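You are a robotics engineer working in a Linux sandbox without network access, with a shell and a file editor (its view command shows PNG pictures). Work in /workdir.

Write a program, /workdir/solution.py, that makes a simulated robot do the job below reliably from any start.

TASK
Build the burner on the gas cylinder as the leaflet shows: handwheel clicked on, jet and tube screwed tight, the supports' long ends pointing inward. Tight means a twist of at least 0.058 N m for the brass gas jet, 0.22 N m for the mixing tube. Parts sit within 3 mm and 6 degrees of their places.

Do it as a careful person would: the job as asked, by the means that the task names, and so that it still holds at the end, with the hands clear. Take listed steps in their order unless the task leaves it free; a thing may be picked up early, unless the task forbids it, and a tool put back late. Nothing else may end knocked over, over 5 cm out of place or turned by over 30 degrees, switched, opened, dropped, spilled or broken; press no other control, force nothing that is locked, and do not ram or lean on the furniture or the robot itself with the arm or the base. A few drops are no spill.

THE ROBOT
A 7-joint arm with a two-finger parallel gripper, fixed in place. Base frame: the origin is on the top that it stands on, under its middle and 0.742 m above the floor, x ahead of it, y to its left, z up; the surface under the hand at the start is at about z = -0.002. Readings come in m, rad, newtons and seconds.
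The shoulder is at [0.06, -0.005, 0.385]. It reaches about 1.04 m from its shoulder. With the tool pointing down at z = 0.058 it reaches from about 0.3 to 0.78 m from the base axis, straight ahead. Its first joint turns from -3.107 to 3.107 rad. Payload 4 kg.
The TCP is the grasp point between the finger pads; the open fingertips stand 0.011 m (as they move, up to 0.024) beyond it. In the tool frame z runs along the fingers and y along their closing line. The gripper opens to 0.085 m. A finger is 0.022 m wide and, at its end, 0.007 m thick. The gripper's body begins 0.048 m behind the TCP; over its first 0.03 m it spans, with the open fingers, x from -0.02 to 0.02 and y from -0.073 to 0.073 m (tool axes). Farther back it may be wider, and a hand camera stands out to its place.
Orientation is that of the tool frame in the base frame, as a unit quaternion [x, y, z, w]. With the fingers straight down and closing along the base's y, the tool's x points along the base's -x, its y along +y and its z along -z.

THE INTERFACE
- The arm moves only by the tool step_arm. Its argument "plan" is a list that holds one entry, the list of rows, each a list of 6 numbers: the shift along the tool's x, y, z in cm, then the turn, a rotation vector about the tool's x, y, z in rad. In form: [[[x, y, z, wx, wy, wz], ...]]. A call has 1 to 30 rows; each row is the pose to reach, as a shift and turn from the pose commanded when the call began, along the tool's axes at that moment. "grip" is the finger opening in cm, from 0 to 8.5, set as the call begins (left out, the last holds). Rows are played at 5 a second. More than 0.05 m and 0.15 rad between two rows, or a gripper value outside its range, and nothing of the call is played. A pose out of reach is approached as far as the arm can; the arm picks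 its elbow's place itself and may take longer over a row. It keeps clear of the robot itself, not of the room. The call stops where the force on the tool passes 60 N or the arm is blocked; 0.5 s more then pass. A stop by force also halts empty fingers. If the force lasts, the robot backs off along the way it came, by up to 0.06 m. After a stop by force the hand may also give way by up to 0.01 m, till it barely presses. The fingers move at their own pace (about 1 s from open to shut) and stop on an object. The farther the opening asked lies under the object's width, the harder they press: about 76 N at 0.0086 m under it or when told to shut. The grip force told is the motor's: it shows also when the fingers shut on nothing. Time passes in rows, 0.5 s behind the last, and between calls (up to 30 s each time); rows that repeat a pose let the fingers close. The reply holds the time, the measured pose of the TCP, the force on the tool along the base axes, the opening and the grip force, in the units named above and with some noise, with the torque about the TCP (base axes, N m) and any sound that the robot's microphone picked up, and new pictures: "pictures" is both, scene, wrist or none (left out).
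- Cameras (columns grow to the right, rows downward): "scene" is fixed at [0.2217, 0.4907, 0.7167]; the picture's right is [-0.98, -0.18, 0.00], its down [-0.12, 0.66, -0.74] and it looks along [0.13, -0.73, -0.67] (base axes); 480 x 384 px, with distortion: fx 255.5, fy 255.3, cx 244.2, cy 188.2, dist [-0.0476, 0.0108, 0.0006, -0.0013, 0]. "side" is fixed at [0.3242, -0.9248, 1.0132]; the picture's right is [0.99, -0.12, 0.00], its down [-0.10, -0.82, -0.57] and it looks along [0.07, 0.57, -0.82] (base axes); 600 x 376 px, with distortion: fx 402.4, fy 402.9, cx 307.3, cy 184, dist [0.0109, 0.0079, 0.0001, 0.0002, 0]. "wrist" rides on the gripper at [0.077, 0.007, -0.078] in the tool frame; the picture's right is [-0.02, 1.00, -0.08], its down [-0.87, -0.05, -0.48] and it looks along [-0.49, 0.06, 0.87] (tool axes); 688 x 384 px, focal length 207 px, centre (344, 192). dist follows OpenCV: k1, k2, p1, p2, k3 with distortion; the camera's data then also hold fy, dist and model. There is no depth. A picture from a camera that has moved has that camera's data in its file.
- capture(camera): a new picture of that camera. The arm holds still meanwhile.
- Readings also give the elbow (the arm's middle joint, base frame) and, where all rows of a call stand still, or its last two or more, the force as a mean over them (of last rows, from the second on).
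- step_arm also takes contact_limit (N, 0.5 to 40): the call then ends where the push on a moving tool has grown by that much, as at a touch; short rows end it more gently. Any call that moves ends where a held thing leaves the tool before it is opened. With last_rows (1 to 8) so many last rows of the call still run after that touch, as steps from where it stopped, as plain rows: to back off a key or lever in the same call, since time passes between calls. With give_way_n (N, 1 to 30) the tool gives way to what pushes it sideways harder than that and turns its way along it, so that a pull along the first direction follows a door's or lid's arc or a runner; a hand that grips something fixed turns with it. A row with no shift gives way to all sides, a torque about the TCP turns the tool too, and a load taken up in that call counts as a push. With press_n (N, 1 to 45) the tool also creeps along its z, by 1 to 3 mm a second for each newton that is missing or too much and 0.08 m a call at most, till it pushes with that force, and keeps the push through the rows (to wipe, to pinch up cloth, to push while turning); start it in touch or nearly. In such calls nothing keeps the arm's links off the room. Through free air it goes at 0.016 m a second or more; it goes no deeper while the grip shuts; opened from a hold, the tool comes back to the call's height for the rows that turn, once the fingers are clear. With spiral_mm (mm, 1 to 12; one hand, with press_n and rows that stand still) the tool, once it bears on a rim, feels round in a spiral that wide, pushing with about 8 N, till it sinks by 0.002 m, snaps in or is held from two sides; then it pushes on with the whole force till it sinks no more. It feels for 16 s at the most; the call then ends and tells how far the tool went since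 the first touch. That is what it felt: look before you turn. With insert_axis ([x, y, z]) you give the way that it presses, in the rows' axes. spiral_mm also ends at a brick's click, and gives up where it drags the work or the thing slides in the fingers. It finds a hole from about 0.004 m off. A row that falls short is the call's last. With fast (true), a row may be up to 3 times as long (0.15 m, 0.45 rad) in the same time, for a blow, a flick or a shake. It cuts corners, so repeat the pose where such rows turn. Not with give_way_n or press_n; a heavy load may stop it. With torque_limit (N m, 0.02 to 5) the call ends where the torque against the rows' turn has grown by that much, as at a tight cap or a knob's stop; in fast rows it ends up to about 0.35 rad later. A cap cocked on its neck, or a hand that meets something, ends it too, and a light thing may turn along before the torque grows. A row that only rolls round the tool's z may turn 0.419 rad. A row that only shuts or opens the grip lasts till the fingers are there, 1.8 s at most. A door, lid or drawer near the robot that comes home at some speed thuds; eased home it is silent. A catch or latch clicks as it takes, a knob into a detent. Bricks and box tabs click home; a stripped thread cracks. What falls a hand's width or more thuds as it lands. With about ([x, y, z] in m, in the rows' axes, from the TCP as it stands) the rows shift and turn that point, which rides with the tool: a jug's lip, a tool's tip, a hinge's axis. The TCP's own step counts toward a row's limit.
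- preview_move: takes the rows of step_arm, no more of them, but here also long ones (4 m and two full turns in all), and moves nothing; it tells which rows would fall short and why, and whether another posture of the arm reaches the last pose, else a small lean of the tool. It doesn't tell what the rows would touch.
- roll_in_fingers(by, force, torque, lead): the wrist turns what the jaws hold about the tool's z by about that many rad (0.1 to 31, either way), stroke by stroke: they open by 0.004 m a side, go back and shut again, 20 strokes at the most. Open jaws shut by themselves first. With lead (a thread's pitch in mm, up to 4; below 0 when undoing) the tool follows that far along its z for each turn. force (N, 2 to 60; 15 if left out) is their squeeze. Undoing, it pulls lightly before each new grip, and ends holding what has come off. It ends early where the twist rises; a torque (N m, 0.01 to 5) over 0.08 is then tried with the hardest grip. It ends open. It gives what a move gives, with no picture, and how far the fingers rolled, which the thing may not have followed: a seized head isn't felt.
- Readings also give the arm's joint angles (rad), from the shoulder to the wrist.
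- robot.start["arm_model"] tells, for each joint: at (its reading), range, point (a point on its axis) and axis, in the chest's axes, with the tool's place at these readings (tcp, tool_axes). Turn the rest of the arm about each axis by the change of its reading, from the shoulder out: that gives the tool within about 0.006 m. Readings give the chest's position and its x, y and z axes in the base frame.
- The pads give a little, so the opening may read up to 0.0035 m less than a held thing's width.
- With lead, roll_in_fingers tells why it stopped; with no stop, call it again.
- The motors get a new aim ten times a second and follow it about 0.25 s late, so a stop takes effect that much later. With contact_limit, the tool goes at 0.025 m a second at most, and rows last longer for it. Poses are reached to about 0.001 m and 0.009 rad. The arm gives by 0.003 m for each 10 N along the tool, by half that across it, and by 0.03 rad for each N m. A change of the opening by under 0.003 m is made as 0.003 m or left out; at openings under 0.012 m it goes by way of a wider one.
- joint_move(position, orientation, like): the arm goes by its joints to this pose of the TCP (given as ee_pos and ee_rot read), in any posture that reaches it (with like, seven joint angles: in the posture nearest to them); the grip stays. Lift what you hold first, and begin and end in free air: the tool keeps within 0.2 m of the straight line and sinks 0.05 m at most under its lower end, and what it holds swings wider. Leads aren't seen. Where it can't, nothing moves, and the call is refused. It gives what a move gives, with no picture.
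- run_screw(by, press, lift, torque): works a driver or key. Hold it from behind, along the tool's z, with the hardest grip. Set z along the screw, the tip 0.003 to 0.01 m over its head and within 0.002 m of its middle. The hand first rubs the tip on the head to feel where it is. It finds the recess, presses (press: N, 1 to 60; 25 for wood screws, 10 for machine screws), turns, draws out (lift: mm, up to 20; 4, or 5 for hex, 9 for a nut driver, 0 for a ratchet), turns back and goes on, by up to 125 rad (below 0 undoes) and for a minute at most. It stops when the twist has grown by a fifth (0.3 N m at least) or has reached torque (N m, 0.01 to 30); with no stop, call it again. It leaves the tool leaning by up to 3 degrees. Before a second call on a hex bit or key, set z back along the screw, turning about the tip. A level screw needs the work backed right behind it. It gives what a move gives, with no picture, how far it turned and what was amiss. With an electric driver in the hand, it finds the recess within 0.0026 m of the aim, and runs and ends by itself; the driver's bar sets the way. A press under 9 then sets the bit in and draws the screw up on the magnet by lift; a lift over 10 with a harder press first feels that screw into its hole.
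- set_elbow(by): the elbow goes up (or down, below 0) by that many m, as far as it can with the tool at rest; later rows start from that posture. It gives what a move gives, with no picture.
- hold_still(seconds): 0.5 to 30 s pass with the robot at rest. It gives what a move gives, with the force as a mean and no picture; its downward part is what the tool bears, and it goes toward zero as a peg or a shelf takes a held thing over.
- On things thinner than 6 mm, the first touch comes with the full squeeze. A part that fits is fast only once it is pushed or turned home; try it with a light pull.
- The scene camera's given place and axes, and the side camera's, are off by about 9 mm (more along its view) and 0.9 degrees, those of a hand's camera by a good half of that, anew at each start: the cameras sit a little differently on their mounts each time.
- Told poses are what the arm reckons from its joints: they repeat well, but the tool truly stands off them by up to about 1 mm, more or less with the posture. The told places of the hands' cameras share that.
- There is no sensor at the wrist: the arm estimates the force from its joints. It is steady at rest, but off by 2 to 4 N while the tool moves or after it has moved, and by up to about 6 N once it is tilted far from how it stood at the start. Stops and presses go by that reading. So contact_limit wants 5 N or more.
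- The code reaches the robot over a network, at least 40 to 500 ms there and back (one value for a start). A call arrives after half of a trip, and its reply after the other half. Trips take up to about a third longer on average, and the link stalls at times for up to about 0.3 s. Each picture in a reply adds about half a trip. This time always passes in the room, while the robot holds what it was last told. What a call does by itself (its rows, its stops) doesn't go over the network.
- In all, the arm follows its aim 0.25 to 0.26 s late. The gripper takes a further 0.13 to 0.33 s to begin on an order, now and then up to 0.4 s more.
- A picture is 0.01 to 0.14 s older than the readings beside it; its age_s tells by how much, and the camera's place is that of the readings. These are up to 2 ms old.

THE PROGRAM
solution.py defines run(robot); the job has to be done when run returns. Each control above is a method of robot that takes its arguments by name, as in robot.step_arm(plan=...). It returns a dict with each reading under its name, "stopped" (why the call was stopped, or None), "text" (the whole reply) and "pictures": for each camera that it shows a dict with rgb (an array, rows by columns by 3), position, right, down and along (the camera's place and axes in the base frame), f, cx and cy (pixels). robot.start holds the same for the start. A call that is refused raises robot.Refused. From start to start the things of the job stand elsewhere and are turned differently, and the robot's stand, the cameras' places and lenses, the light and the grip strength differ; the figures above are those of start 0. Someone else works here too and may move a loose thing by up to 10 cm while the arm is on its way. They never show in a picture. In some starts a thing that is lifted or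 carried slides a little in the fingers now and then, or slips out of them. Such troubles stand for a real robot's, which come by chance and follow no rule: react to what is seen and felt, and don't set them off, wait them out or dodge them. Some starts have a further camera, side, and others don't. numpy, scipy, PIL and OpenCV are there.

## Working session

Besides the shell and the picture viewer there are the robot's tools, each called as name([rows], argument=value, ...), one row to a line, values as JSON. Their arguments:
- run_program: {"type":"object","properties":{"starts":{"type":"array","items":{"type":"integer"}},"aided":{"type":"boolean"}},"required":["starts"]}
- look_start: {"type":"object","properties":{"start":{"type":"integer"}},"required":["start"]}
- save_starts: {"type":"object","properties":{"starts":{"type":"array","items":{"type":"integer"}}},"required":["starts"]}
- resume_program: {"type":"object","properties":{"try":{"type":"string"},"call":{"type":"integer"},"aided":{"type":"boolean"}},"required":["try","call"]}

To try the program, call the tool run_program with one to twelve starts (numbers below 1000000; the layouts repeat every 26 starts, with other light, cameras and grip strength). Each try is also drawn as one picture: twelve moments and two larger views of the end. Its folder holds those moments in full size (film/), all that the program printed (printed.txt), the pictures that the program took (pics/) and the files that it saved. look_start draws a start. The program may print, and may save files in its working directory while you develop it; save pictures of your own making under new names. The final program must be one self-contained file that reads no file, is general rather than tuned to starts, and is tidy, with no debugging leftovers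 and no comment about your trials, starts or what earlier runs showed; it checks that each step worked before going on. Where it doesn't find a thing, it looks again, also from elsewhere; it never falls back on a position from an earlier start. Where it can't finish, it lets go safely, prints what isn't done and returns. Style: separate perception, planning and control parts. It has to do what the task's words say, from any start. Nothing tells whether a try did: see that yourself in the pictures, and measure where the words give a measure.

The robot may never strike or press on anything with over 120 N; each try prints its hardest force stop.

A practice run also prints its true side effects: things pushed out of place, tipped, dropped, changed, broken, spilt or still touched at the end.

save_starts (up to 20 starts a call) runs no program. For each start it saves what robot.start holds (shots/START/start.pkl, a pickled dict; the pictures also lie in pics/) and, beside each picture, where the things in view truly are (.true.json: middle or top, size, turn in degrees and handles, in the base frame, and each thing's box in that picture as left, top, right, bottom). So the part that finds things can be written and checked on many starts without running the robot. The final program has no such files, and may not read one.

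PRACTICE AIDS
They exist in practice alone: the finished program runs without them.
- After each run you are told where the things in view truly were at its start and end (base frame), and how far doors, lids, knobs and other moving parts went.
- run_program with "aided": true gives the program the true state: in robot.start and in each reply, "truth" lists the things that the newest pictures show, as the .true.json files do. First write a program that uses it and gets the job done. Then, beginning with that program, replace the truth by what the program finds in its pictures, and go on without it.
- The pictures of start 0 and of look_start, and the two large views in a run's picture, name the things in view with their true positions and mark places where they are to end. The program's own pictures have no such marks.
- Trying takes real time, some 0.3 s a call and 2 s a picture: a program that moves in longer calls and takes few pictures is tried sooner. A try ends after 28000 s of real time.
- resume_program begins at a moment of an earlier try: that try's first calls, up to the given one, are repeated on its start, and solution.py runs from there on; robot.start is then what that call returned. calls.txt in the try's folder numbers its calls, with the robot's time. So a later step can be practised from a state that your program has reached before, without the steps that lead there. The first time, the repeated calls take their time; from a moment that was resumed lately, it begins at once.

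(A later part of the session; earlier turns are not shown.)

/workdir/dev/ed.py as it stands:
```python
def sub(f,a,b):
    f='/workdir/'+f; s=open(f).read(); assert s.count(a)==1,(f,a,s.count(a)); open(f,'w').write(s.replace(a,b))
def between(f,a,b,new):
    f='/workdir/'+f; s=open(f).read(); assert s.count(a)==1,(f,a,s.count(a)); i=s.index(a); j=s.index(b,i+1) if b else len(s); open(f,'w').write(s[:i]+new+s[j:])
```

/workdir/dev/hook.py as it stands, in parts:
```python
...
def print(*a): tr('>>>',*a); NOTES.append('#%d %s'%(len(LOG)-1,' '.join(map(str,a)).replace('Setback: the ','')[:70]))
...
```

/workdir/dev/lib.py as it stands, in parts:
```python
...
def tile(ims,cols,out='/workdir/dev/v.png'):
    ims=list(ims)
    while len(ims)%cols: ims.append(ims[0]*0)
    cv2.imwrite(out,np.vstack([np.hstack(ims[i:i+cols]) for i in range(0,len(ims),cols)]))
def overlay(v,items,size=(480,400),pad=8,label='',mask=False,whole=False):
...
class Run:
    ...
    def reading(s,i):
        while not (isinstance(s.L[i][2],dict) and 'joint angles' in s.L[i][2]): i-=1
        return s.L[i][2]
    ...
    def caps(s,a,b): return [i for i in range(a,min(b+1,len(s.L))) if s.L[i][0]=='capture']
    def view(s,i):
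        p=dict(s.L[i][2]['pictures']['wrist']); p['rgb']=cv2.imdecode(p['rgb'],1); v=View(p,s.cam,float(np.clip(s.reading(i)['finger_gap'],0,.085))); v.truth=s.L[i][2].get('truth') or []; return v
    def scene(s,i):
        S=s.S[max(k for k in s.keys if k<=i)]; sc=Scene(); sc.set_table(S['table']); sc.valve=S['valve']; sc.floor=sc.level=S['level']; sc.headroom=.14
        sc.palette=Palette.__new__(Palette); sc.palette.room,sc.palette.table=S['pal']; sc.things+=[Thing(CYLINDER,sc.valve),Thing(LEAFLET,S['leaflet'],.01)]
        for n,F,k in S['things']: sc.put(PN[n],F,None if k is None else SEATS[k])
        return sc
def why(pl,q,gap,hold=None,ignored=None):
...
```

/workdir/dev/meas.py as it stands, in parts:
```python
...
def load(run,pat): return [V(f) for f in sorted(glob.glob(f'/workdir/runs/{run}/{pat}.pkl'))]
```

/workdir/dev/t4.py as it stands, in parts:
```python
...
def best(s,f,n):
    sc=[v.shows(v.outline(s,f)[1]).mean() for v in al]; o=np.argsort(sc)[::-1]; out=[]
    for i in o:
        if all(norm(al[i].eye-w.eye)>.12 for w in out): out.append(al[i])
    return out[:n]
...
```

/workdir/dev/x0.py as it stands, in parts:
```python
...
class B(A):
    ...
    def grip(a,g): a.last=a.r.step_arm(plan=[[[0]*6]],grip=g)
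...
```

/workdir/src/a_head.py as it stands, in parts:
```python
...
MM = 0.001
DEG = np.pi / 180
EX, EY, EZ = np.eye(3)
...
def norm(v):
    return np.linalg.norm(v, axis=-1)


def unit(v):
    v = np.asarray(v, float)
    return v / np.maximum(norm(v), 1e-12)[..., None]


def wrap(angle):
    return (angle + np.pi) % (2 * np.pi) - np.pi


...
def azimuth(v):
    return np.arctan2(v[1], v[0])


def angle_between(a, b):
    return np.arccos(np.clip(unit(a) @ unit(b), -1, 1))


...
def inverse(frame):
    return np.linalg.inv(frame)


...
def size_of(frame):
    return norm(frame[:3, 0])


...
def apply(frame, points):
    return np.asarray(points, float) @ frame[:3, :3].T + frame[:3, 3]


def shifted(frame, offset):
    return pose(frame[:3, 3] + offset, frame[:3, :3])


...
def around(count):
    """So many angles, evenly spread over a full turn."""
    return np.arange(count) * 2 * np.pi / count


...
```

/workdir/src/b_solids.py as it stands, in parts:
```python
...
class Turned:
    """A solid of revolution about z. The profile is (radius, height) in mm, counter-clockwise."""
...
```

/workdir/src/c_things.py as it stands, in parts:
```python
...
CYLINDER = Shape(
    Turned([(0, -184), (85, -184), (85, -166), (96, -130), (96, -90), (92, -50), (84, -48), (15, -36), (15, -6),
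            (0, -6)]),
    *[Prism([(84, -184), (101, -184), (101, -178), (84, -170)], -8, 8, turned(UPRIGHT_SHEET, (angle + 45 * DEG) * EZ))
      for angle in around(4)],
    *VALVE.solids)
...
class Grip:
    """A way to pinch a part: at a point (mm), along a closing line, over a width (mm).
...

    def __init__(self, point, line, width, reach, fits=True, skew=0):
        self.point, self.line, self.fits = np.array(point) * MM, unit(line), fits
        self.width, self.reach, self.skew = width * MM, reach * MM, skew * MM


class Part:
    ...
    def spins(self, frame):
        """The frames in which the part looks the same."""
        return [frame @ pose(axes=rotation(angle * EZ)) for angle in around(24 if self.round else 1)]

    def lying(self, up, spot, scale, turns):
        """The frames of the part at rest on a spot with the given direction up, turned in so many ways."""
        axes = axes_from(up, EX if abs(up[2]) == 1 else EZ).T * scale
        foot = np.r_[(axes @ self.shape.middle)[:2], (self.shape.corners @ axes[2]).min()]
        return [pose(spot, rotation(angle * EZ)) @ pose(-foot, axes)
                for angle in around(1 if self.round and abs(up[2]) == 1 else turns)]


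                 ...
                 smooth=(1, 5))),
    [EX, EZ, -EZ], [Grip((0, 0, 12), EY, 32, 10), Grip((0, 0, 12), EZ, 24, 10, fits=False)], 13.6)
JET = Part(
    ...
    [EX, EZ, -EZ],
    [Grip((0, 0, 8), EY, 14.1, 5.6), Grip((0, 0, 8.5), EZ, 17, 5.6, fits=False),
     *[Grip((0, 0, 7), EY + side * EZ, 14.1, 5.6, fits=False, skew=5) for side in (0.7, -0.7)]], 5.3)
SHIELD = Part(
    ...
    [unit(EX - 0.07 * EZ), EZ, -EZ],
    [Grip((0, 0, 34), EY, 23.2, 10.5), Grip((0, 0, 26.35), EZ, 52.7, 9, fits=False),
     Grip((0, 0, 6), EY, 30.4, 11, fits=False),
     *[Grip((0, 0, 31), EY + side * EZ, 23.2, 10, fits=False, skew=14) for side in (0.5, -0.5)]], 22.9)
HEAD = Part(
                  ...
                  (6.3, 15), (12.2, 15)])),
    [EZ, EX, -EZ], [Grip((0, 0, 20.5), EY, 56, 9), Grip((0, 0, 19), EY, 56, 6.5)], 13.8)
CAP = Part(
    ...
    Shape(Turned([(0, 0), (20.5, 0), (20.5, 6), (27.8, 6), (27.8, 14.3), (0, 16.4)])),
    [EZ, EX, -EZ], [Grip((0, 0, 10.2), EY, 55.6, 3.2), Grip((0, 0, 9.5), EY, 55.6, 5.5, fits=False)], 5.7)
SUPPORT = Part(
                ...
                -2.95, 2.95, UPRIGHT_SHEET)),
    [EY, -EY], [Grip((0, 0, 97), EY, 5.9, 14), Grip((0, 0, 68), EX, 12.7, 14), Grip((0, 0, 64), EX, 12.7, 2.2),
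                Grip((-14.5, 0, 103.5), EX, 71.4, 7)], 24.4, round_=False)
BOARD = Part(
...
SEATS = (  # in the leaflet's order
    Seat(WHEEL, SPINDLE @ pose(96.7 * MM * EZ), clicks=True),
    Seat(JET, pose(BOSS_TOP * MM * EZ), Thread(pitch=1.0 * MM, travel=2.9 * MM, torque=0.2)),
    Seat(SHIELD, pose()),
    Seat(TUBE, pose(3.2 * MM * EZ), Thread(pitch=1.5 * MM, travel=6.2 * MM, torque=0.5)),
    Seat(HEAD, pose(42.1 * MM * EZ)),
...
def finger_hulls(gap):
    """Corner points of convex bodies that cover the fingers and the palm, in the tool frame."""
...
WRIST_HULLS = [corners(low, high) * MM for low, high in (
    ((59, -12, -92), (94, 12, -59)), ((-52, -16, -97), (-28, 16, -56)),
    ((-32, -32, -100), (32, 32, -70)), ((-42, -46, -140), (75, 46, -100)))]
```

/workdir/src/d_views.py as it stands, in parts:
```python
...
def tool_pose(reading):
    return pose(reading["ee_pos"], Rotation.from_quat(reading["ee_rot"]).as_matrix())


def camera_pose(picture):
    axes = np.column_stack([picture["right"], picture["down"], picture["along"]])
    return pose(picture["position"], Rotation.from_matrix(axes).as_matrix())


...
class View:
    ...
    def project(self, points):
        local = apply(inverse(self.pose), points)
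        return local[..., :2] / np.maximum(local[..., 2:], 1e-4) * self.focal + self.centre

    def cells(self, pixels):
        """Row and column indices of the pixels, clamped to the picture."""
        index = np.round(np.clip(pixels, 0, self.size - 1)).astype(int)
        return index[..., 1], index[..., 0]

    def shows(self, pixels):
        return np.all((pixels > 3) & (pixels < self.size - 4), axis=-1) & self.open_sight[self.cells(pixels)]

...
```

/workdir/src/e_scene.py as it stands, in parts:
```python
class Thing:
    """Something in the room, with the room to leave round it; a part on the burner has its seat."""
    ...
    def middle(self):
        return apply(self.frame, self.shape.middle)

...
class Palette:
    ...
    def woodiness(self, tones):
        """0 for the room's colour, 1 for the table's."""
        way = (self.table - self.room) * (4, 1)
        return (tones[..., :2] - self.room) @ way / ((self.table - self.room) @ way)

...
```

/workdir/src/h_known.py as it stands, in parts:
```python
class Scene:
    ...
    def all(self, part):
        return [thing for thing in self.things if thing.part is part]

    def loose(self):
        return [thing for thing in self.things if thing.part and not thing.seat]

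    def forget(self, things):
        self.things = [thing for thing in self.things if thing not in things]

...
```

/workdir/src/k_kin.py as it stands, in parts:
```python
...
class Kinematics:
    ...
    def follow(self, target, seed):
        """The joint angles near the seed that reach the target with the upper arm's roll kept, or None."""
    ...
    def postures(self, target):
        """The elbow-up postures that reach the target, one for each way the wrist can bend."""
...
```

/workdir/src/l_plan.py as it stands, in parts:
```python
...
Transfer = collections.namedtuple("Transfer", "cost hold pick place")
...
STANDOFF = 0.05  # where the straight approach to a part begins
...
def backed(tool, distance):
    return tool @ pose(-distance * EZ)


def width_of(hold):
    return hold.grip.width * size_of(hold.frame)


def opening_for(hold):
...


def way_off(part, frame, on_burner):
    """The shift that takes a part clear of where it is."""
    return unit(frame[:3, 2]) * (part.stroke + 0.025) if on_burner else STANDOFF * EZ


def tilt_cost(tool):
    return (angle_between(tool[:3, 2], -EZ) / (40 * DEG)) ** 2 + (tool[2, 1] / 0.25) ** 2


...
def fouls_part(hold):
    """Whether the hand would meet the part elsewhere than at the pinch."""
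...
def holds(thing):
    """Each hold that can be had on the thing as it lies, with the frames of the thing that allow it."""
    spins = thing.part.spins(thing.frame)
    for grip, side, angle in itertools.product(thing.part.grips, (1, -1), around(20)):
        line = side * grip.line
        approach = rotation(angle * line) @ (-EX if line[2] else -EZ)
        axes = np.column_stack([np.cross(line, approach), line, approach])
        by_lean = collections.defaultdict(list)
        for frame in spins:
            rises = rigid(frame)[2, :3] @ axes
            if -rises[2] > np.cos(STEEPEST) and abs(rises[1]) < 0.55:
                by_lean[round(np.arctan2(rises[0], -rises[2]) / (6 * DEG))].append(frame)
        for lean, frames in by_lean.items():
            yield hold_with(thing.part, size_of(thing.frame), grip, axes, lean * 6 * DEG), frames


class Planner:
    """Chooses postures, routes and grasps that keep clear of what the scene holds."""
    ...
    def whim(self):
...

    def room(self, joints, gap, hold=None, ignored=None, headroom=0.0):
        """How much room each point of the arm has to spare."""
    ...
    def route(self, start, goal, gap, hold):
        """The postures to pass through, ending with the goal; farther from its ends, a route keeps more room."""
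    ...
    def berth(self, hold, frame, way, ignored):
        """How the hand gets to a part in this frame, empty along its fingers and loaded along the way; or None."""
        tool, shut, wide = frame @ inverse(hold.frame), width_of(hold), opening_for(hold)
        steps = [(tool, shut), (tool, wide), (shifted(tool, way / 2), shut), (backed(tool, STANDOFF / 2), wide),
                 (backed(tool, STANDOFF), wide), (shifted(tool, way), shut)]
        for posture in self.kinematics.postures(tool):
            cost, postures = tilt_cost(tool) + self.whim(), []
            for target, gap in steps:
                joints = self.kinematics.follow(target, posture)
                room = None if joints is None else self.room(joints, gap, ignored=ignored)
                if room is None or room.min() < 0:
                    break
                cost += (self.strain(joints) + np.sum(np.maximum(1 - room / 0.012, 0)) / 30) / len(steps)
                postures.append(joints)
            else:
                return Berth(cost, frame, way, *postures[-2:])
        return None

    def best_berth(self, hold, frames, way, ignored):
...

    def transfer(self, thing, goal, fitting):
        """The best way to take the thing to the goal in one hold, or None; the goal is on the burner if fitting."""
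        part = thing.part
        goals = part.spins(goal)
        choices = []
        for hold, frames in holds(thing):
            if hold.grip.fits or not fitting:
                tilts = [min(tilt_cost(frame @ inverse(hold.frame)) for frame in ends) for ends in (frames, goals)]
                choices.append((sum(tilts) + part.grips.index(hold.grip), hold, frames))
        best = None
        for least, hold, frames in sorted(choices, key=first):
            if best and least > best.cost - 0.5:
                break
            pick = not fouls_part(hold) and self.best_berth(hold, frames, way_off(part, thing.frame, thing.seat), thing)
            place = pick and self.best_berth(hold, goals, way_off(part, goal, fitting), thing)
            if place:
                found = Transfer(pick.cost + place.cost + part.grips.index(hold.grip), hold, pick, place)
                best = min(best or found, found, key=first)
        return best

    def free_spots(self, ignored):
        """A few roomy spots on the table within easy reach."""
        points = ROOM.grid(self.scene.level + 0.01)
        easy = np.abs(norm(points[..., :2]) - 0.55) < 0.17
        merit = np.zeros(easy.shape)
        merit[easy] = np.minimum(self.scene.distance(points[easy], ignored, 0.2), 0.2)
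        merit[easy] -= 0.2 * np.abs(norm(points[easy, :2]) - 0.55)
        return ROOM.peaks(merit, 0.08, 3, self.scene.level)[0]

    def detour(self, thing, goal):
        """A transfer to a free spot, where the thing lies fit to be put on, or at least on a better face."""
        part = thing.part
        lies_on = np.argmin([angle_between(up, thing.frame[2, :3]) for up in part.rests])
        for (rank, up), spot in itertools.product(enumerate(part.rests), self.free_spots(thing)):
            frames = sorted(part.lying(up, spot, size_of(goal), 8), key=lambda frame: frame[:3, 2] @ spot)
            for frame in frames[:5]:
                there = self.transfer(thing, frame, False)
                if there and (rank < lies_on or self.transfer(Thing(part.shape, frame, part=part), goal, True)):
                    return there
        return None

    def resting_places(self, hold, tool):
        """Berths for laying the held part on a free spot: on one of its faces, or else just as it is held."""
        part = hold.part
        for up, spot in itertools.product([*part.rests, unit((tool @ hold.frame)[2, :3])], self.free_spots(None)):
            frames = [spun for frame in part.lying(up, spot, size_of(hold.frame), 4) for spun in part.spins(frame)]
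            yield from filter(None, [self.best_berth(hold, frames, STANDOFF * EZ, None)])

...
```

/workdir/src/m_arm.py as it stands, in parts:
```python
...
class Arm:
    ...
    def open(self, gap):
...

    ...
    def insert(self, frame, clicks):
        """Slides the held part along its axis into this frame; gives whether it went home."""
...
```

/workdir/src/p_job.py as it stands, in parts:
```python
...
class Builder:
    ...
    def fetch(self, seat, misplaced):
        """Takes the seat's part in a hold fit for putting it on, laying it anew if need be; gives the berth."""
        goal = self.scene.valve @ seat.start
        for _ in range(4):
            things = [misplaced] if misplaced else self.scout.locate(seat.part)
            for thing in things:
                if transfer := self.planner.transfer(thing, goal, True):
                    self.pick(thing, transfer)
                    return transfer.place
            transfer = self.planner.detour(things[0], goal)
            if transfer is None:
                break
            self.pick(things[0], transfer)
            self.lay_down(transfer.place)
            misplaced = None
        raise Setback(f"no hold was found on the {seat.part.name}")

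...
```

View /workdir/dev/v.png

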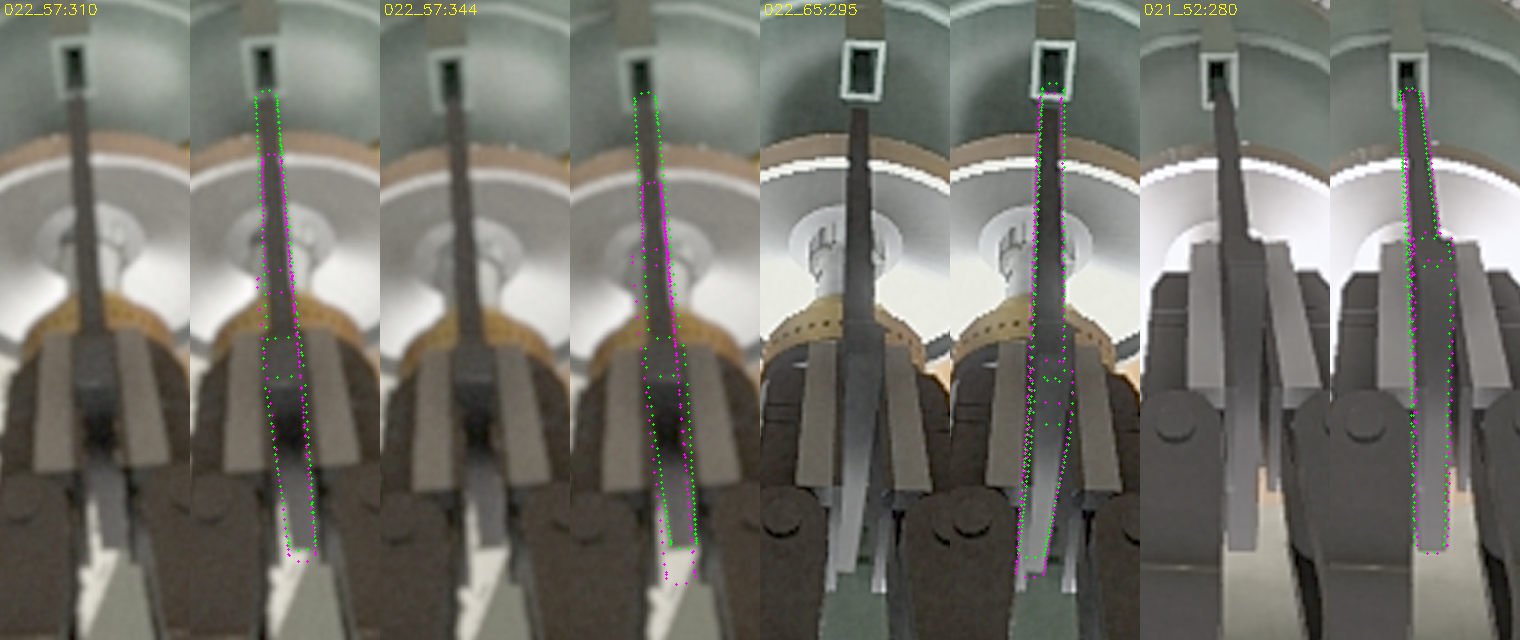

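```bash
cd /workdir; cat > dev/slides.py <<'EOF'
import glob,re,sys,numpy as np
n=0
for f in sorted(sum([glob.glob(f'/workdir/runs/{a}*/trace.txt') for a in sys.argv[1:]],[])):
    for l in open(f):
        if ' pick ' in l: pk=l.split('pick')[1].split(); pk=pk[pk.index('grip')-1]+' g'+pk[pk.index('grip')+1]+' '+''.join(pk[-2:])
        if 'frame_in_hand' in l and 'was' in l:
            n+=1; g=re.findall(r'\[([^\]]*)\] ([\d.]+)deg',l); v=[(np.linalg.norm(np.array(a.split(),float)),float(b)) for a,b in g]
            if max(v[1][0],v[2][0])>2.7 or max(v[1][1],v[2][1])>2.7: print(f.split('/')[3].replace('start',''),l.split()[0],pk,re.sub(r'\s+',' ',l.split('frame_in_hand')[1]).replace('[ ','[').replace('deg','d'))
        if "isn't in the fingers" in l: print(f.split('/')[3].replace('start',''),l.split()[0],pk,'LOST')
print(n)
EOF
python dev/slides.py 019 020 021 022
```

```text
021_59 #113 shield g0 [0,0] LOST
021_59 #183 tube g0 [40,54]  gap 21.6 ag 0.52>0.71 [0.8 -0.3 0.3] 5.1d err [0.8 -0. 0.5] 4.9d was err [0.8 -0.4 1.3] 0.3d 
022_57 #162 shield g0 [18,18]  gap 2.9 ag 0.14>0.72 [-4.4 0.5 2.7] 4.6d err [0.4 0.4 -0.5] 4.4d was err [3. -1.8 3.4] 0.3d 
022_57 #310 support g0 [15,18]  gap 6.1 ag 0.41>0.76 [-10.5 0.5 8. ] 16.0d err [-2.2 12.4 -4.2] 15.7d was err [0.6 0.3 0.3] 0.4d 
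022_57 #344 support g0 [15,18]  gap 6.1 ag 0.52>0.72 [-10.4 0.3 6.4] 22.5d err [-1.4 11.5 1.6] 23.1d was err [1.1 -0.2 4.6] 0.7d 
022_57 #377 support g0 [15,18]  gap 6.1 ag 0.64>0.76 [-8.2 0.1 9.2] 13.7d err [-2.2 11.7 -6.5] 14.4d was err [-0. 1.3 -0.2] 0.9d 
022_64 #53 handwheel g0 [0,0]  gap 29.5 ag 0.11>0.64 [-0.6 -0.1 -5.9] 16.6d err [-0.6 0.1 -2.1] 5.8d was err [-0.8 -0.4 -8. ] 18.5d 
022_64 #141 shield g0 [0,0] LOST
022_64 #160 shield g0 [0,0] LOST
022_65 #278 support g3 [18,18] LOST
022_65 #295 support g0 [12,18]  gap 6.0 ag 0.59>0.67 [-0.2 0.3 0.2] 0.4d err [-2. 0.8 3.4] 4.9d was err [-2.4 0.8 3.5] 4.6d 
022_65 #304 support g0 [12,18]  gap 6.0 ag 0.62>0.72 [-0.6 0.3 0.2] 0.9d err [-1.9 1.2 2.5] 7.2d was err [-2.6 1.4 2.5] 6.4d 
022_67 #103 jet g0 [54,36]  gap 14.0 ag 0.57>0.56 [-0. -0. -0.] 0.0d err [-0.6 -2.6 1.1] 0.1d was err [-0.6 -2.6 1.1] 0.1d 
022_67 #143 shield g0 [0,0]  gap 3.5 ag 0.33>0.75 [-0.9 0.5 1. ] 0.4d err [0.4 -1.4 0.9] 0.2d was err [1.4 -1.4 1.9] 0.2d 
022_67 #215 tube g0 [58,36]  gap 22.6 ag 0.35>0.61 [0.3 0.3 1.1] 0.3d err [0.4 -2.1 0.3] 0.6d was err [0.7 -2.6 1.3] 0.3d 
022_67 #311 support g0 [3,0] LOST
022_67 #328 support g0 [3,0]  gap 5.5 ag 0.34>0.56 [-0.1 -0.1 0.1] 0.3d err [1.2 -7.6 5.2] 0.4d was err [1.3 -7.5 5.2] 0.3d 
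022_67 #337 support g0 [3,0]  gap 5.9 ag 0.54>0.57 [-0. -0. 0.3] 0.1d err [1. -8.6 5. ] 1.1d was err [1.1 -8.6 5.4] 1.2d 
022_76 #351 handwheel g0 [0,0]  gap 24.8 ag 0.08>0.48 [2.4 0. 7.1] 32.0d err [1.2 -1.6 -13.1] 90.7d was err [1.2 -3.9 -6. ] 91.0d 
022_76 #362 handwheel g0 [0,0]  gap 24.5 ag 0.54>0.55 [-0. -0. -0.1] 0.2d err [1.1 5.9 -11.7] 90.0d was err [1.1 5.9 -11.8] 90.2d 
80
```

```bash
cd /workdir/dev; cat > pv.py <<'EOF'
from lib import *
# pv.py RUN:call ... : plain pictures (nearest capture at or before)
ims=[]; Rs={}
for a in sys.argv[1:]:
    d,k=a.split(':'); R=Rs.setdefault(d,None) or Run(d); Rs[d]=R; k=R.caps(0,int(k))[-1]; v=R.view(k); im=(255*(v.rgb[:300,130:560,::-1]/255.)**.75).astype(np.uint8).copy(); cv2.putText(im,f'{d}:{k}',(3,14),0,.5,(0,255,255)); ims.append(im)
tile(ims,3)
EOF
python pv.py 022_64:176 022_67:389 022_67:425 022_67:407 022_66:69 022_70:69; sed -n '155,163p' ../runs/022_start64/calls.txt | cut -c1-150; python - <<'EOF'
from lib import *
R=Run('022_64')
for i in list(range(138,143))+list(range(155,162)): o=R.reading(i); print(i,R.L[i][0],o['time'],o['ee_pos'],o['finger_gap'],o['finger_force'])
R=Run('022_67')
for i in range(307,313): o=R.reading(i); print(i,R.L[i][0],o['time'],o['ee_pos'],o['finger_gap'],o['finger_force'])
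EOF
```

```text
155 446.2 s capture
156 448.5 s step_arm
157 449.9 s step_arm
158 451.7 s step_arm
159 453.3 s step_arm
160 455.8 s joint_move
161 457.9 s hold_still
162 460.6 s joint_move
163 462.8 s step_arm
138 capture 414.0 [0.6046, 0.3661, 0.0871] 0.0181 0.1
139 step_arm 416.4 [0.6038, 0.3663, 0.0458] 0.0181 0.0
140 step_arm 418.1 [0.6046, 0.3672, 0.0382] 0.0181 0.1
141 step_arm 419.3 [0.6051, 0.3674, 0.0387] 0.0 59.9
142 hold_still 421.4 [0.6051, 0.3674, 0.0387] 0.0 76.6
155 capture 446.1 [0.5594, 0.4337, 0.0872] 0.0172 0.2
156 step_arm 448.5 [0.5593, 0.4338, 0.0447] 0.0172 0.0
157 step_arm 449.9 [0.5587, 0.4347, 0.0371] 0.0172 0.1
158 step_arm 451.7 [0.5587, 0.4346, 0.0372] 0.0028 90.5
159 step_arm 453.3 [0.5585, 0.4348, 0.0871] 0.0028 89.6
160 joint_move 455.8 [0.5246, 0.2526, 0.2939] 0.0 71.7
161 hold_still 457.9 [0.5238, 0.254, 0.2916] 0.0 76.2
307 step_arm 899.8 [0.4887, -0.0002, 0.119] 0.0195 0.0
308 step_arm 901.3 [0.4886, -0.0009, 0.1112] 0.0195 0.0
309 step_arm 903.1 [0.4885, -0.0009, 0.1112] 0.0055 75.4
310 step_arm 905.0 [0.4891, -0.0019, 0.1622] 0.0055 75.3
311 joint_move 908.2 [0.6208, 0.0019, 0.3073] 0.0 61.5
312 hold_still 910.4 [0.6145, 0.0009, 0.2928] 0.0 61.5
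```

View /workdir/dev/v.png

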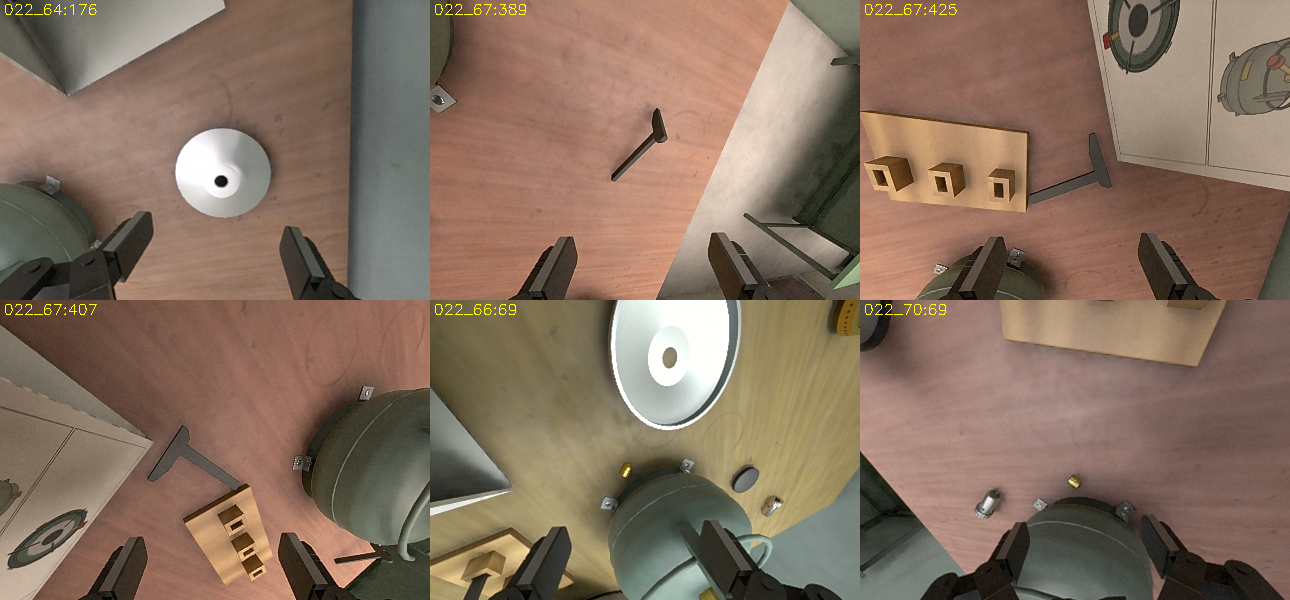

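```bash
cd /workdir/dev; cat > t25.py <<'EOF'
from lib import *
for a in sys.argv[1:]:
    d,i,name=a.split(':'); R=Run(d); sc=R.scene(int(i)); pl=Planner(R.kin,sc); part=globals()[name]
    th=[t for t in sc.loose() if t.part is part][-1]; c=sc.valve[:3,3]; rad=th.middle-c
    print(a,'valve',c,'at',th.middle,'r %.1f'%(norm(rad[:2])/MM/size_of(sc.valve)),'az rel robot %.0f'%(wrap(azimuth(rad)-azimuth(c))/DEG),'az in valve %.0f'%(azimuth(apply(inverse(sc.valve),th.middle))/DEG),'axis rel radial %.0f'%(wrap(azimuth(th.frame[:3,2])-azimuth(rad))/DEG))
    res=[]
    for hold,frames in holds(th):
        if fouls_part(hold): continue
        for f in frames:
            tool=f@inverse(hold.frame); P=R.kin.postures(tool); wide=opening_for(hold); shut=width_of(hold)
            if not P: continue
            qs=[(R.kin.follow(t,P[0]),g) for t,g in [(tool,wide),(backed(tool,.05),wide),(shifted(tool,.025*EZ),shut),(shifted(tool,.05*EZ),shut)]]
            if qs[0][0] is None: continue
            res.append((pl.room(qs[0][0],wide,None,th).min(),hold,tool,qs))
    print(len(res))
    for r,hold,tool,qs in sorted(res,key=first)[::-1][:12:3]:
        print('  g%d tilt %.0f toward %.0f'%(part.grips.index(hold.grip),angle_between(tool[:3,2],-EZ)/DEG,wrap(azimuth(-tool[:3,2])-azimuth(rad))/DEG),qs[0][0].round(1),[q is not None and why(pl,q,g,None,th) for q,g in qs])
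EOF
python t25.py 022_66:69:JET 022_70:69:JET 022_67:425:SUPPORT | sed 's/  */ /g'
```

```text
022_66:69:JET valve [0.303 0.237 0.182] at [0.303 0.35 0.002] r 111.3 az rel robot 52 az in valve -169 axis rel radial -59
744
 g2 tilt 46 toward -11 [ 1.1 1.4 0. 0.9 -3. -1.6 -0.1] ['-3.0 hand[-11. 24. 23.] floor/wall', '17.1 arm6 leaflet', '-1.2 hand[ 11. -14. 24.] cyl', '-4.4 hand[ 11. -14. 24.] cyl']
 g2 tilt 29 toward -0 [ 1.1 1.2 0. 1.4 0.2 1.1 -0.2] ['-4.9 hand[-52. 16. -56.] cyl', '4.0 arm2 leaflet', '-2.6 hand[-52. 16. -56.] cyl', '-4.3 hand[-11. 14. 24.] cyl']
 g2 tilt 36 toward -24 [1. 1.3 0. 1.1 0.1 1.4 0.1] ['-6.6 hand[ 94. 6. -67.] wind shield', '20.0 hand[-11. 24. 23.] cyl', '-1.2 hand[-11. 14. 24.] cyl', '-5.9 hand[-11. 14. 24.] cyl']
 g3 tilt 42 toward -50 [ 0.9 1.4 0. 1. -0.1 1.5 0.5] ['-7.6 hand[ 94. 12. -59.] wind shield', '13.8 hand[ 8. 32. 10.] wind shield', '-1.3 hand[-52. 0. -56.] cyl', '-5.8 hand[-11. 14. 24.] cyl']
022_70:69:JET valve [ 0.418 -0.209 0.176] at [ 0.358 -0.117 0.001] r 110.9 az rel robot 150 az in valve -91 axis rel radial -131
672
 g1 tilt 39 toward -41 [ 0.2 1.1 0. 2.2 1.3 0.6 -0.2] ['-4.0 hand[-14. 48. -19.] cyl', '-14.1 hand[ 75. -23. -130.] pan support', '-5.4 hand[-8. 24. 21.] cyl', '-9.5 hand[-8. 24. 21.] cyl']
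 g1 tilt 39 toward -41 [ 0.2 1.1 0. 2.2 1.3 0.6 -0.2] ['-4.6 hand[-14. 48. -19.] cyl', '-14.0 hand[ 75. -23. -130.] pan support', '-5.9 hand[-8. 24. 21.] cyl', '-10.0 hand[-8. 24. 21.] cyl']
 g1 tilt 42 toward -41 [ 0.3 1.1 0. 2.1 1.3 0.7 -0.2] ['-5.7 arm0 pan support', '-17.8 hand[ 75. -23. -130.] pan support', '-6.0 hand[ 75. -23. -140.] pan support', '-9.7 hand[-8. 24. 21.] cyl']
 g1 tilt 36 toward -41 [ 0.2 1.1 0. 2.2 1.4 0.6 -0.2] ['-6.2 hand[-14. 48. -19.] cyl', '-7.8 hand[ 75. -23. -110.] pan support', '-5.7 hand[-14. 42. -18.] cyl', '-9.9 hand[-8. 24. 21.] cyl']
022_67:425:SUPPORT valve [ 0.544 -0.215 0.174] at [ 0.549 0.026 -0.005] r 245.0 az rel robot 110 az in valve -134 axis rel radial -38
34
 g2 tilt 0 toward 142 [ 0. 1. 0. 1.6 -0. 0.5 -2.3] ['0.7 hand[-11. 20. 24.] floor/wall', '41.8 hand[-52. 0. -56.] leaflet', '25.0 hand[11. 14. 24.] floor/wall', '41.8 hand[-52. 0. -56.] leaflet']
 g2 tilt 36 toward 142 [-0.3 1.1 0. 1.9 1.3 -0.6 -0.2] ['0.6 hand[-11. 20. 24.] floor/wall', '4.2 hand[ -42. 46. -120.] cyl', '12.7 hand[ -42. 46. -140.] cyl', '25.2 hand[ -42. 46. -130.] cyl']
 g3 tilt 18 toward 142 [-0. 1. 0. 1.8 -1.2 0.3 -1.1] ['-5.9 hand[-11. 42. 10.] leaflet', '31.6 hand[-11. 42. 10.] leaflet', '2.2 hand[-11. 35. 16.] leaflet', '14.8 hand[-11. 35. 16.] leaflet']
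 g1 tilt 18 toward 142 [-0.1 1. 0. 1.8 -1.2 0.3 -1. ] ['-11.0 hand[ 11. -20. 24.] floor/wall', '18.1 hand[ 75. -46. -110.] cyl', '13.4 hand[11. 14. 24.] floor/wall', '29.1 hand[ 75. -46. -110.] cyl']
```

```bash
cd /workdir/dev; cat > t26.py <<'EOF'
from lib import *
rs=np.arange(60,112); zs=np.arange(-182,-40,6); out=[]; best=[]
for d in ('022_63','021_56','022_65','022_57','021_59','021_52'):
    R=Run(d); sc=R.scene(40); lim=np.full(len(zs),200.)
    for i in R.caps(20,330):
        e=apply(inverse(sc.valve),np.array(R.L[i][2]['pictures']['wrist']['position']))
        if norm(e[:2])<.14 or e[2]>.03: continue
        v=R.view(i); wood=sc.palette.woodiness(v.tones)>.8; lim1=np.full(len(zs),200.)
        an=around(120); P=np.stack(np.broadcast_arrays(rs[None,:,None]*np.cos(an),rs[None,:,None]*np.sin(an),zs[:,None,None]+0.),-1)*MM
        px=v.project(apply(sc.valve,P)); sh=v.shows(px); side=np.abs(np.cos(an-azimuth(e))-.09/norm(e[:2]))<.25
        w=(wood[v.cells(px)]&sh&side).sum(-1)>=2
        for k in range(len(zs)):
            if w[k,-6:].all(): lim1[k]=rs[np.flatnonzero(~w[k])[-1]] if not w[k].all() else 200
        out.append(lim1); best.append(((lim1<150).sum()-100*e[2],d,i))
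out=np.sort(np.array(out),0); print(zs); print(out[[1,3,6]].astype(int))
ims=[]
for _,d,i in sorted(best)[::-1][:3]:
    R=Run(d); ims.append(overlay(R.view(i),[(CYLINDER,R.scene(40).valve)],(500,400),label=f'{d}:{i}'))
tile(ims,3)
EOF
python t26.py
```

```text
[-182 -176 -170 -164 -158 -152 -146 -140 -134 -128 -122 -116 -110 -104  -98  -92  -86  -80  -74  -68  -62  -56  -50  -44]
[[ 79  80  77  78  82  87  91  93  93  95  96  84  89  94  95  96  94  93  90  86  82  83  85  88]
 [ 80  81  81  84  85  91  92  94  95  96  96  96  94  96  96  96  95  93  91  88  88  95 100 101]
 [ 81  82  83  85  88  91  93  95  95  96  97  98  96  96  96  96  95  93  91  92  93 200 200 200]]
```

View /workdir/dev/v.png

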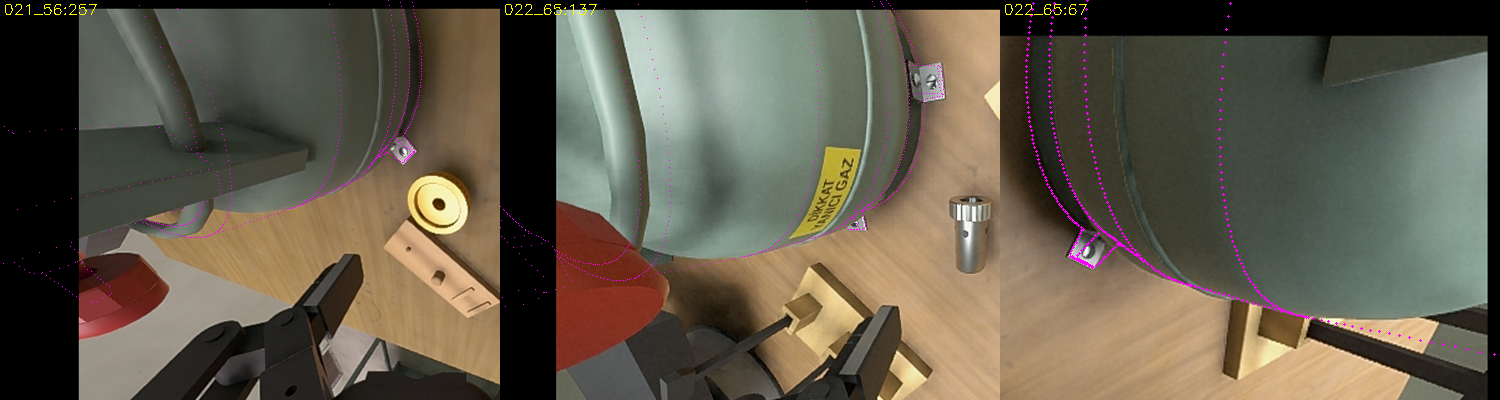

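```bash
cd /workdir; cat > /tmp/e1.py <<'EOF'
import sys; sys.path.insert(0,'/workdir/dev')
from ed import *
f='src/c_things.py'
sub(f,'''    Turned([(0, -184), (85, -184), (85, -166), (96, -130), (96, -90), (92, -50), (84, -48), (15, -36), (15, -6),
            (0, -6)]),''','''    Turned([(0, -184), (83, -184), (83, -166), (92, -148), (96, -128), (96, -90), (92, -50), (84, -48), (15, -36),
            (15, -6), (0, -6)]),''')
sub(f,'for side in (0.7, -0.7)]], 5.3)','for side in (0.4, -0.4, 1, -1, 2.4, -2.4)]], 5.3)')
f='src/l_plan.py'
between(f,'def way_off','def tilt_cost','')
sub(f,'around(20)):\n        line','around(40)):\n        line')
between(f,'    def transfer(self','    def free_spots','''    def way_off(self, thing):
        """The shift that takes a thing clear of its seat, or up from the table and out from under the cylinder."""
        if thing.seat:
            return unit(thing.frame[:3, 2]) * (thing.part.stroke + 0.025)
        outward = (thing.middle - self.scene.valve[:3, 3]) * (1, 1, 0)
        low = thing.middle[2] < self.scene.level + 0.04
        return STANDOFF * EZ + low * max(0.145 - norm(outward), 0) * unit(outward)

    def options(self, thing):
        """Each hold on the thing, with its least cost and a function that works out its berth when first asked."""

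        def berth(hold, frames):
            return not fouls_part(hold) and self.best_berth(hold, frames, self.way_off(thing), thing)

        return [(least_cost(hold, frames), hold, functools.cache(functools.partial(berth, hold, frames)))
                for hold, frames in holds(thing)]

    def transfer(self, options, goal, ignored):
        """The best of the options that takes a thing to where the goal is, in one hold; or None."""
        frames = goal.part.spins(goal.frame)
        choices = [(least + least_cost(hold, frames), hold, pick) for least, hold, pick in options
                   if hold.grip.fits or not goal.seat]
        best = None
        for least, hold, pick in sorted(choices, key=first):
            if best and least > best.cost - 0.5:
                break
            if place := pick() and self.best_berth(hold, frames, self.way_off(goal), ignored):
                found = Transfer(pick().cost + place.cost, hold, pick(), place)
                best = min(best or found, found, key=first)
        return best

    def fitting(self, thing, seat):
        """The transfer of the thing straight onto its seat, or None."""
        goal = Thing(thing.shape, self.scene.valve @ seat.start, part=thing.part, seat=seat)
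        return self.transfer(self.options(thing), goal, thing)

''')
between(f,'    def detour(self','    def resting_places','''    def detour(self, thing, seat):
        """A transfer to a free spot, where the thing lies fit to be put on, or at least on a better face."""
        part, options = thing.part, self.options(thing)
        lies_on = np.argmin([angle_between(up, thing.frame[2, :3]) for up in part.rests])
        for (rank, up), spot in itertools.product(enumerate(part.rests), self.free_spots(thing)):
            for frame in sorted(part.lying(up, spot, size_of(thing.frame), 8), key=lambda frame: frame[:3, 2] @ spot):
                laid = Thing(part.shape, frame, part=part)
                there = self.transfer(options, laid, thing)
                if there and (rank < lies_on or self.fitting(laid, seat)):
                    return there
        return None

''')
sub(f,'''def tilt_cost(tool):
    return (angle_between(tool[:3, 2], -EZ) / (40 * DEG)) ** 2 + (tool[2, 1] / 0.25) ** 2
''','''def least_cost(hold, frames):
    """What it costs at least to hold a part like this in one of the frames: for the grip and the hand's tilt."""
    rises = (np.array(frames) @ inverse(hold.frame))[:, 2]
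    tilts = np.arccos(np.clip(-rises[:, 2], -1, 1))
    return hold.grip.cost + np.min((tilts / (40 * DEG)) ** 2 + (rises[:, 1] / 0.25) ** 2)
''')
sub(f,'tilt_cost(tool) + self.whim(), []','least_cost(hold, [frame]) + self.whim(), []')
f='src/c_things.py'
sub(f,'''fits=True, skew=0):
        self.point, self.line, self.fits = np.array(point) * MM, unit(line), fits''','''cost=0.0, fits=True, skew=0):
        self.point, self.line, self.cost, self.fits = np.array(point) * MM, unit(line), cost, fits''')
sub(f,'EZ, 24, 10, fits=False','EZ, 24, 10, 0.5, fits=False')
sub(f,'EZ, 17, 5.6, fits=False','EZ, 17, 5.6, 0.5, fits=False')
sub(f,'14.1, 5.6, fits=False, skew=5) for side in (0.4, -0.4, 1, -1, 2.4, -2.4)]], 5.3)','14.1, 5.6, 1.2, fits=False, skew=5) for side in (0.4, -0.4, 1, -1, 2, -2)]],\n    5.3)')
sub(f,'52.7, 9, fits=False','52.7, 9, 0.5, fits=False'); sub(f,'30.4, 11, fits=False','30.4, 11, 1.0, fits=False'); sub(f,'23.2, 10, fits=False','23.2, 10, 1.5, fits=False')
sub(f,'EY, 56, 6.5)','EY, 56, 6.5, 0.5)'); sub(f,'55.6, 5.5, fits=False','55.6, 5.5, 0.5, fits=False')
sub(f,'EX, 12.7, 14), Grip((0, 0, 64), EX, 12.7, 2.2),','EX, 12.7, 14, 0.5), Grip((0, 0, 64), EX, 12.7, 2.2, 1.5),'); sub(f,'EX, 71.4, 7)','EX, 71.4, 7, 3.0)')
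f='src/p_job.py'
sub(f,'''        goal = self.scene.valve @ seat.start
''','')
sub(f,'''            for thing in things:
                if transfer := self.planner.transfer(thing, goal, True):
                    self.pick(thing, transfer)
                    return transfer.place
            transfer = self.planner.detour(things[0], goal)''','''            direct = [(transfer.cost, thing, transfer) for thing in things
                      if (transfer := self.planner.fitting(thing, seat))]
            if direct:
                _, thing, transfer = min(direct, key=first)
                self.pick(thing, transfer)
                return transfer.place
            transfer = self.planner.detour(things[0], seat)''')
EOF
python /tmp/e1.py; cd dev; cat > t27.py <<'EOF'
from lib import *
def say(r): return 'None' if r is None else 'g%d cost %.1f %.1f tilts %s'%(r.hold.part.grips.index(r.hold.grip),r.pick.cost,r.place.cost,[round(angle_between((b.frame@inverse(r.hold.frame))[:3,2],-EZ)/DEG) for b in (r.pick,r.place)])
for a in sys.argv[1:]:
    d,i,k=a.split(':'); R=Run(d); sc=R.scene(int(i)); pl=Planner(R.kin,sc); seat=SEATS[int(k)]
    for th in [t for t in sc.loose() if t.part is seat.part]:
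        t=time.time(); tf=pl.fitting(th,seat); t1=time.time(); df=tf or pl.detour(th,seat); t2=time.time(); n=None
        if df:
            sc.forget([th])
            try: n=len(pl.route(df.pick.loaded,df.place.loaded,width_of(df.hold),df.hold))
            except Setback: n='NOROUTE'
            sc.things.append(th)
        print(a,th.middle,say(tf),'|',tf is None and say(df),'t %.1f %.1f %.1f'%(t1-t,t2-t1,time.time()-t2),n,df and why(pl,R.kin.follow(df.pick.frame@inverse(df.hold.frame),df.pick.free),opening_for(df.hold),None,th))
EOF
python t27.py 022_66:69:1 022_70:69:1 022_67:425:7 022_57:300:6 021_52:67:1 021_52:242:6
```

```text
022_66:69:1 [0.303 0.35  0.002] None | None t 1.9 26.7 0.0 None None
022_70:69:1 [ 0.358 -0.117  0.001] None | None t 1.5 25.2 0.0 None None
022_67:425:7 [ 0.549  0.026 -0.005] None | None t 0.5 13.7 0.0 None None
022_57:300:6 [ 0.323 -0.112  0.061] g0 cost 0.5 0.1 tilts [6, 9] | False t 0.2 0.0 0.7 2 17.0 hand[ 14.  43. -18.] pan support
022_57:300:6 [ 0.271 -0.141  0.061] g0 cost 0.8 0.1 tilts [6, 9] | False t 0.2 0.0 1.5 3 16.7 hand[ 14. -43. -18.] pan support
022_57:300:6 [ 0.219 -0.17   0.061] g0 cost 0.4 0.6 tilts [15, 18] | False t 0.1 0.0 0.7 2 15.7 hand[ 14. -43. -18.] pan support
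021_52:67:1 [ 0.559 -0.482  0.005] None | g1 cost 1.2 1.0 tilts [15, 0] t 0.9 16.6 0.3 2 2.4 hand[ 11. -22.  23.] floor/wall
021_52:242:6 [ 0.281 -0.108  0.064] g3 cost 4.3 3.3 tilts [18, 18] | False t 0.5 0.0 0.9 3 0.7 hand[-8. 58.  7.] cyl
021_52:242:6 [ 0.32  -0.065  0.064] g0 cost 0.7 0.2 tilts [6, 9] | False t 0.2 0.0 1.7 3 12.1 hand[ -42.  -46. -100.] wind shield
021_52:242:6 [ 0.359 -0.023  0.063] g0 cost 0.3 0.1 tilts [6, 9] | False t 0.1 0.0 1.6 2 16.0 hand[ 14.  43. -18.] pan support
```

```bash
cd /workdir/dev; python - <<'EOF'
from ed import *
sub('dev/t25.py','(shifted(tool,.025*EZ),shut),(shifted(tool,.05*EZ),shut)','(shifted(tool,pl.way_off(th)/2),shut),(shifted(tool,pl.way_off(th)),shut)')
sub('dev/t25.py',"    print(len(res))","    print(len(res),sum(bool(p()) for _,_,p in pl.options(th)))")
sub('dev/t25.py',"pl.room(qs[0][0],wide,None,th).min(),hold","min(-1 if q is None else pl.room(q,g,None,th).min() for q,g in qs),hold")
sub('dev/t25.py',"[:12:3]","[:5]")
EOF
python t25.py 022_66:69:JET 022_70:69:JET 022_67:425:SUPPORT | sed 's/  */ /g; s/floor.wall/F/g; s/hand//g'
```

```text
022_66:69:JET valve [0.303 0.237 0.182] at [0.303 0.35 0.002] r 111.3 az rel robot 52 az in valve -169 axis rel radial -59
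3564 0
 g5 tilt 36 toward -14 [1.1 1.3 0. 1.2 0.2 1.3 0.2] ['-1.1 [ 94. 12. -59.] wind shield', '24.3 [-11. 24. 23.] cyl', '14.4 [-11. 14. 24.] cyl', '26.5 arm1 leaflet']
 g4 tilt 36 toward -14 [1.1 1.3 0. 1.2 0.2 1.3 0.2] ['-1.1 [ 94. 12. -59.] wind shield', '24.3 [-11. 24. 23.] cyl', '14.4 [-11. 14. 24.] cyl', '26.5 arm1 leaflet']
 g7 tilt 32 toward -5 [1.1 1.2 0. 1.3 0.2 1.2 0.5] ['-2.0 [-52. -16. -56.] cyl', '2.8 [ 75. -46. -140.] leaflet', '3.8 [ 75. -46. -140.] leaflet', '-1.4 [ 75. -46. -140.] leaflet']
 g6 tilt 32 toward -5 [1.1 1.2 0. 1.3 0.2 1.2 0.5] ['-2.0 [-52. -16. -56.] cyl', '2.8 [ 75. -46. -140.] leaflet', '3.8 [ 75. -46. -140.] leaflet', '-1.4 [ 75. -46. -140.] leaflet']
 g5 tilt 36 toward -28 [1. 1.3 0. 1.1 0.1 1.4 0.4] ['-2.2 [11. 24. 23.] F', '22.2 [ 8. 32. 20.] wind shield', '14.9 [-11. 14. 24.] cyl', '26.6 [-11. 14. 24.] cyl']
022_70:69:JET valve [ 0.418 -0.209 0.176] at [ 0.358 -0.117 0.001] r 110.9 az rel robot 150 az in valve -91 axis rel radial -131
3120 0
 g2 tilt 34 toward -26 [ 0.2 1.1 0. 2.3 -1.3 -0.6 0.5] ['-8.8 [ 94. 12. -59.] cyl', '6.7 [ -42. -46. -110.] pan support', '-2.2 [ -42. -46. -130.] pan support', '-3.5 [ -42. -46. -100.] pan support']
 g3 tilt 34 toward -26 [ 0.2 1.1 0. 2.3 -1.3 -0.6 0.5] ['-8.8 [ 94. 12. -59.] cyl', '6.7 [ -42. -46. -110.] pan support', '-2.2 [ -42. -46. -130.] pan support', '-3.5 [ -42. -46. -100.] pan support']
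 g0 tilt 31 toward -24 [ 0.2 1.1 0. 2.4 -1.1 -0.6 -2.4] ['-9.4 [-14. -47. -18.] cyl', '3.8 [ 75. 46. -100.] pan support', '-4.8 [ 75. 46. -120.] pan support', '-4.4 [ 75. 46. -100.] pan support']
 g0 tilt 31 toward -24 [ 0.2 1.1 0. 2.4 -1.1 -0.6 -2.4] ['-9.4 [-14. -47. -18.] cyl', '3.8 [ 75. 46. -100.] pan support', '-4.8 [ 75. 46. -120.] pan support', '-4.4 [ 75. 46. -100.] pan support']
 g0 tilt 31 toward -24 [ 0.2 1.1 0. 2.4 -1.1 -0.6 0.7] ['-10.0 [ -8. -29. 21.] F', '7.8 [ -42. -46. -110.] pan support', '7.5 [ -42. -46. -130.] pan support', '10.5 [-14. -60. -80.] pan support']
022_67:425:SUPPORT valve [ 0.544 -0.215 0.174] at [ 0.549 0.026 -0.005] r 245.0 az rel robot 110 az in valve -134 axis rel radial -38
74 6
 g2 tilt 9 toward 142 [-0. 1. 0. 1.7 -0.4 0.3 -1.9] ['1.0 [11. 20. 24.] F', '44.3 [ 75. -46. -100.] cyl', '25.3 [11. 14. 24.] F', '42.1 [-11. 8. 24.] leaflet']
 g2 tilt 0 toward 142 [ 0. 1. 0. 1.6 -0. 0.5 -2.3] ['0.7 [-11. 20. 24.] F', '41.8 [-52. 0. -56.] leaflet', '25.0 [11. 14. 24.] F', '41.8 [-52. 0. -56.] leaflet']
 g2 tilt 27 toward 142 [-0.2 1. 0. 1.9 1.5 -0.4 2.7] ['0.7 [ 11. -20. 24.] F', '3.0 [ 75. -46. -110.] cyl', '7.4 [ 75. -46. -140.] cyl', '17.9 [ 75. -46. -110.] cyl']
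 g2 tilt 18 toward 142 [-0.1 1. 0. 1.8 -1.1 0.3 -1.1] ['0.7 [ 11. -20. 24.] F', '22.0 [ 75. -46. -100.] cyl', '24.8 [ 75. -46. -120.] cyl', '33.1 [ 75. -46. -100.] cyl']
 g2 tilt 18 toward 142 [-0.1 1. 0. 1.8 -1.1 0.3 2.1] ['0.7 [-11. 20. 24.] F', '47.0 [ -8. -28. 21.] slotted block', '25.0 [-11. -14. 24.] F', '40.1 [ 94. -6. -59.] leaflet']
```

```bash
cd /workdir/dev; cat > t28.py <<'EOF'
from lib import *
# overlay the hand model on fixed-camera pictures
ims=[]
for s,cam in ((3,'scene'),(4,'scene'),(11,'scene'),(12,'scene'),(9,'scene'),(16,'scene'),(10,'scene'),(18,'scene')):
    st=pickle.load(open(f'../shots/{s}/start.pkl','rb')); p=st['pictures'][cam]; T=tool_pose(st); C=camera_pose(p)
    def pr(X):
        L=apply(inverse(C)@T,X); return cv2.projectPoints(L,np.zeros(3),np.zeros(3),np.array([[p['f'],0,p['cx']],[0,p.get('fy',p['f']),p['cy']],[0,0,1.]]),np.array(p.get('dist',[0]*5),float))[0][:,0]
    H=[pr(h) for h in WRIST_HULLS+finger_hulls(.085)]; A=np.vstack(H); lo,hi=A.min(0)-15,A.max(0)+15; z=380/max(hi-lo); c=(lo+hi)/2
    M=np.array([[z,0,190-z*c[0]],[0,z,190-z*c[1]]]); im=cv2.warpAffine(np.array(p['rgb'])[:,:,::-1].copy(),M,(380,380),flags=cv2.INTER_CUBIC); im=(255*(im/255.)**.6).astype(np.uint8)
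    for h in H: cv2.polylines(im,[cv2.convexHull(np.round(h@M[:,:2].T+M[:,2]).astype(np.int32))],True,(255,0,255),1)
    ims.append(im)
tile(ims,4)
EOF
python t28.py
```

```text
(no output)
```

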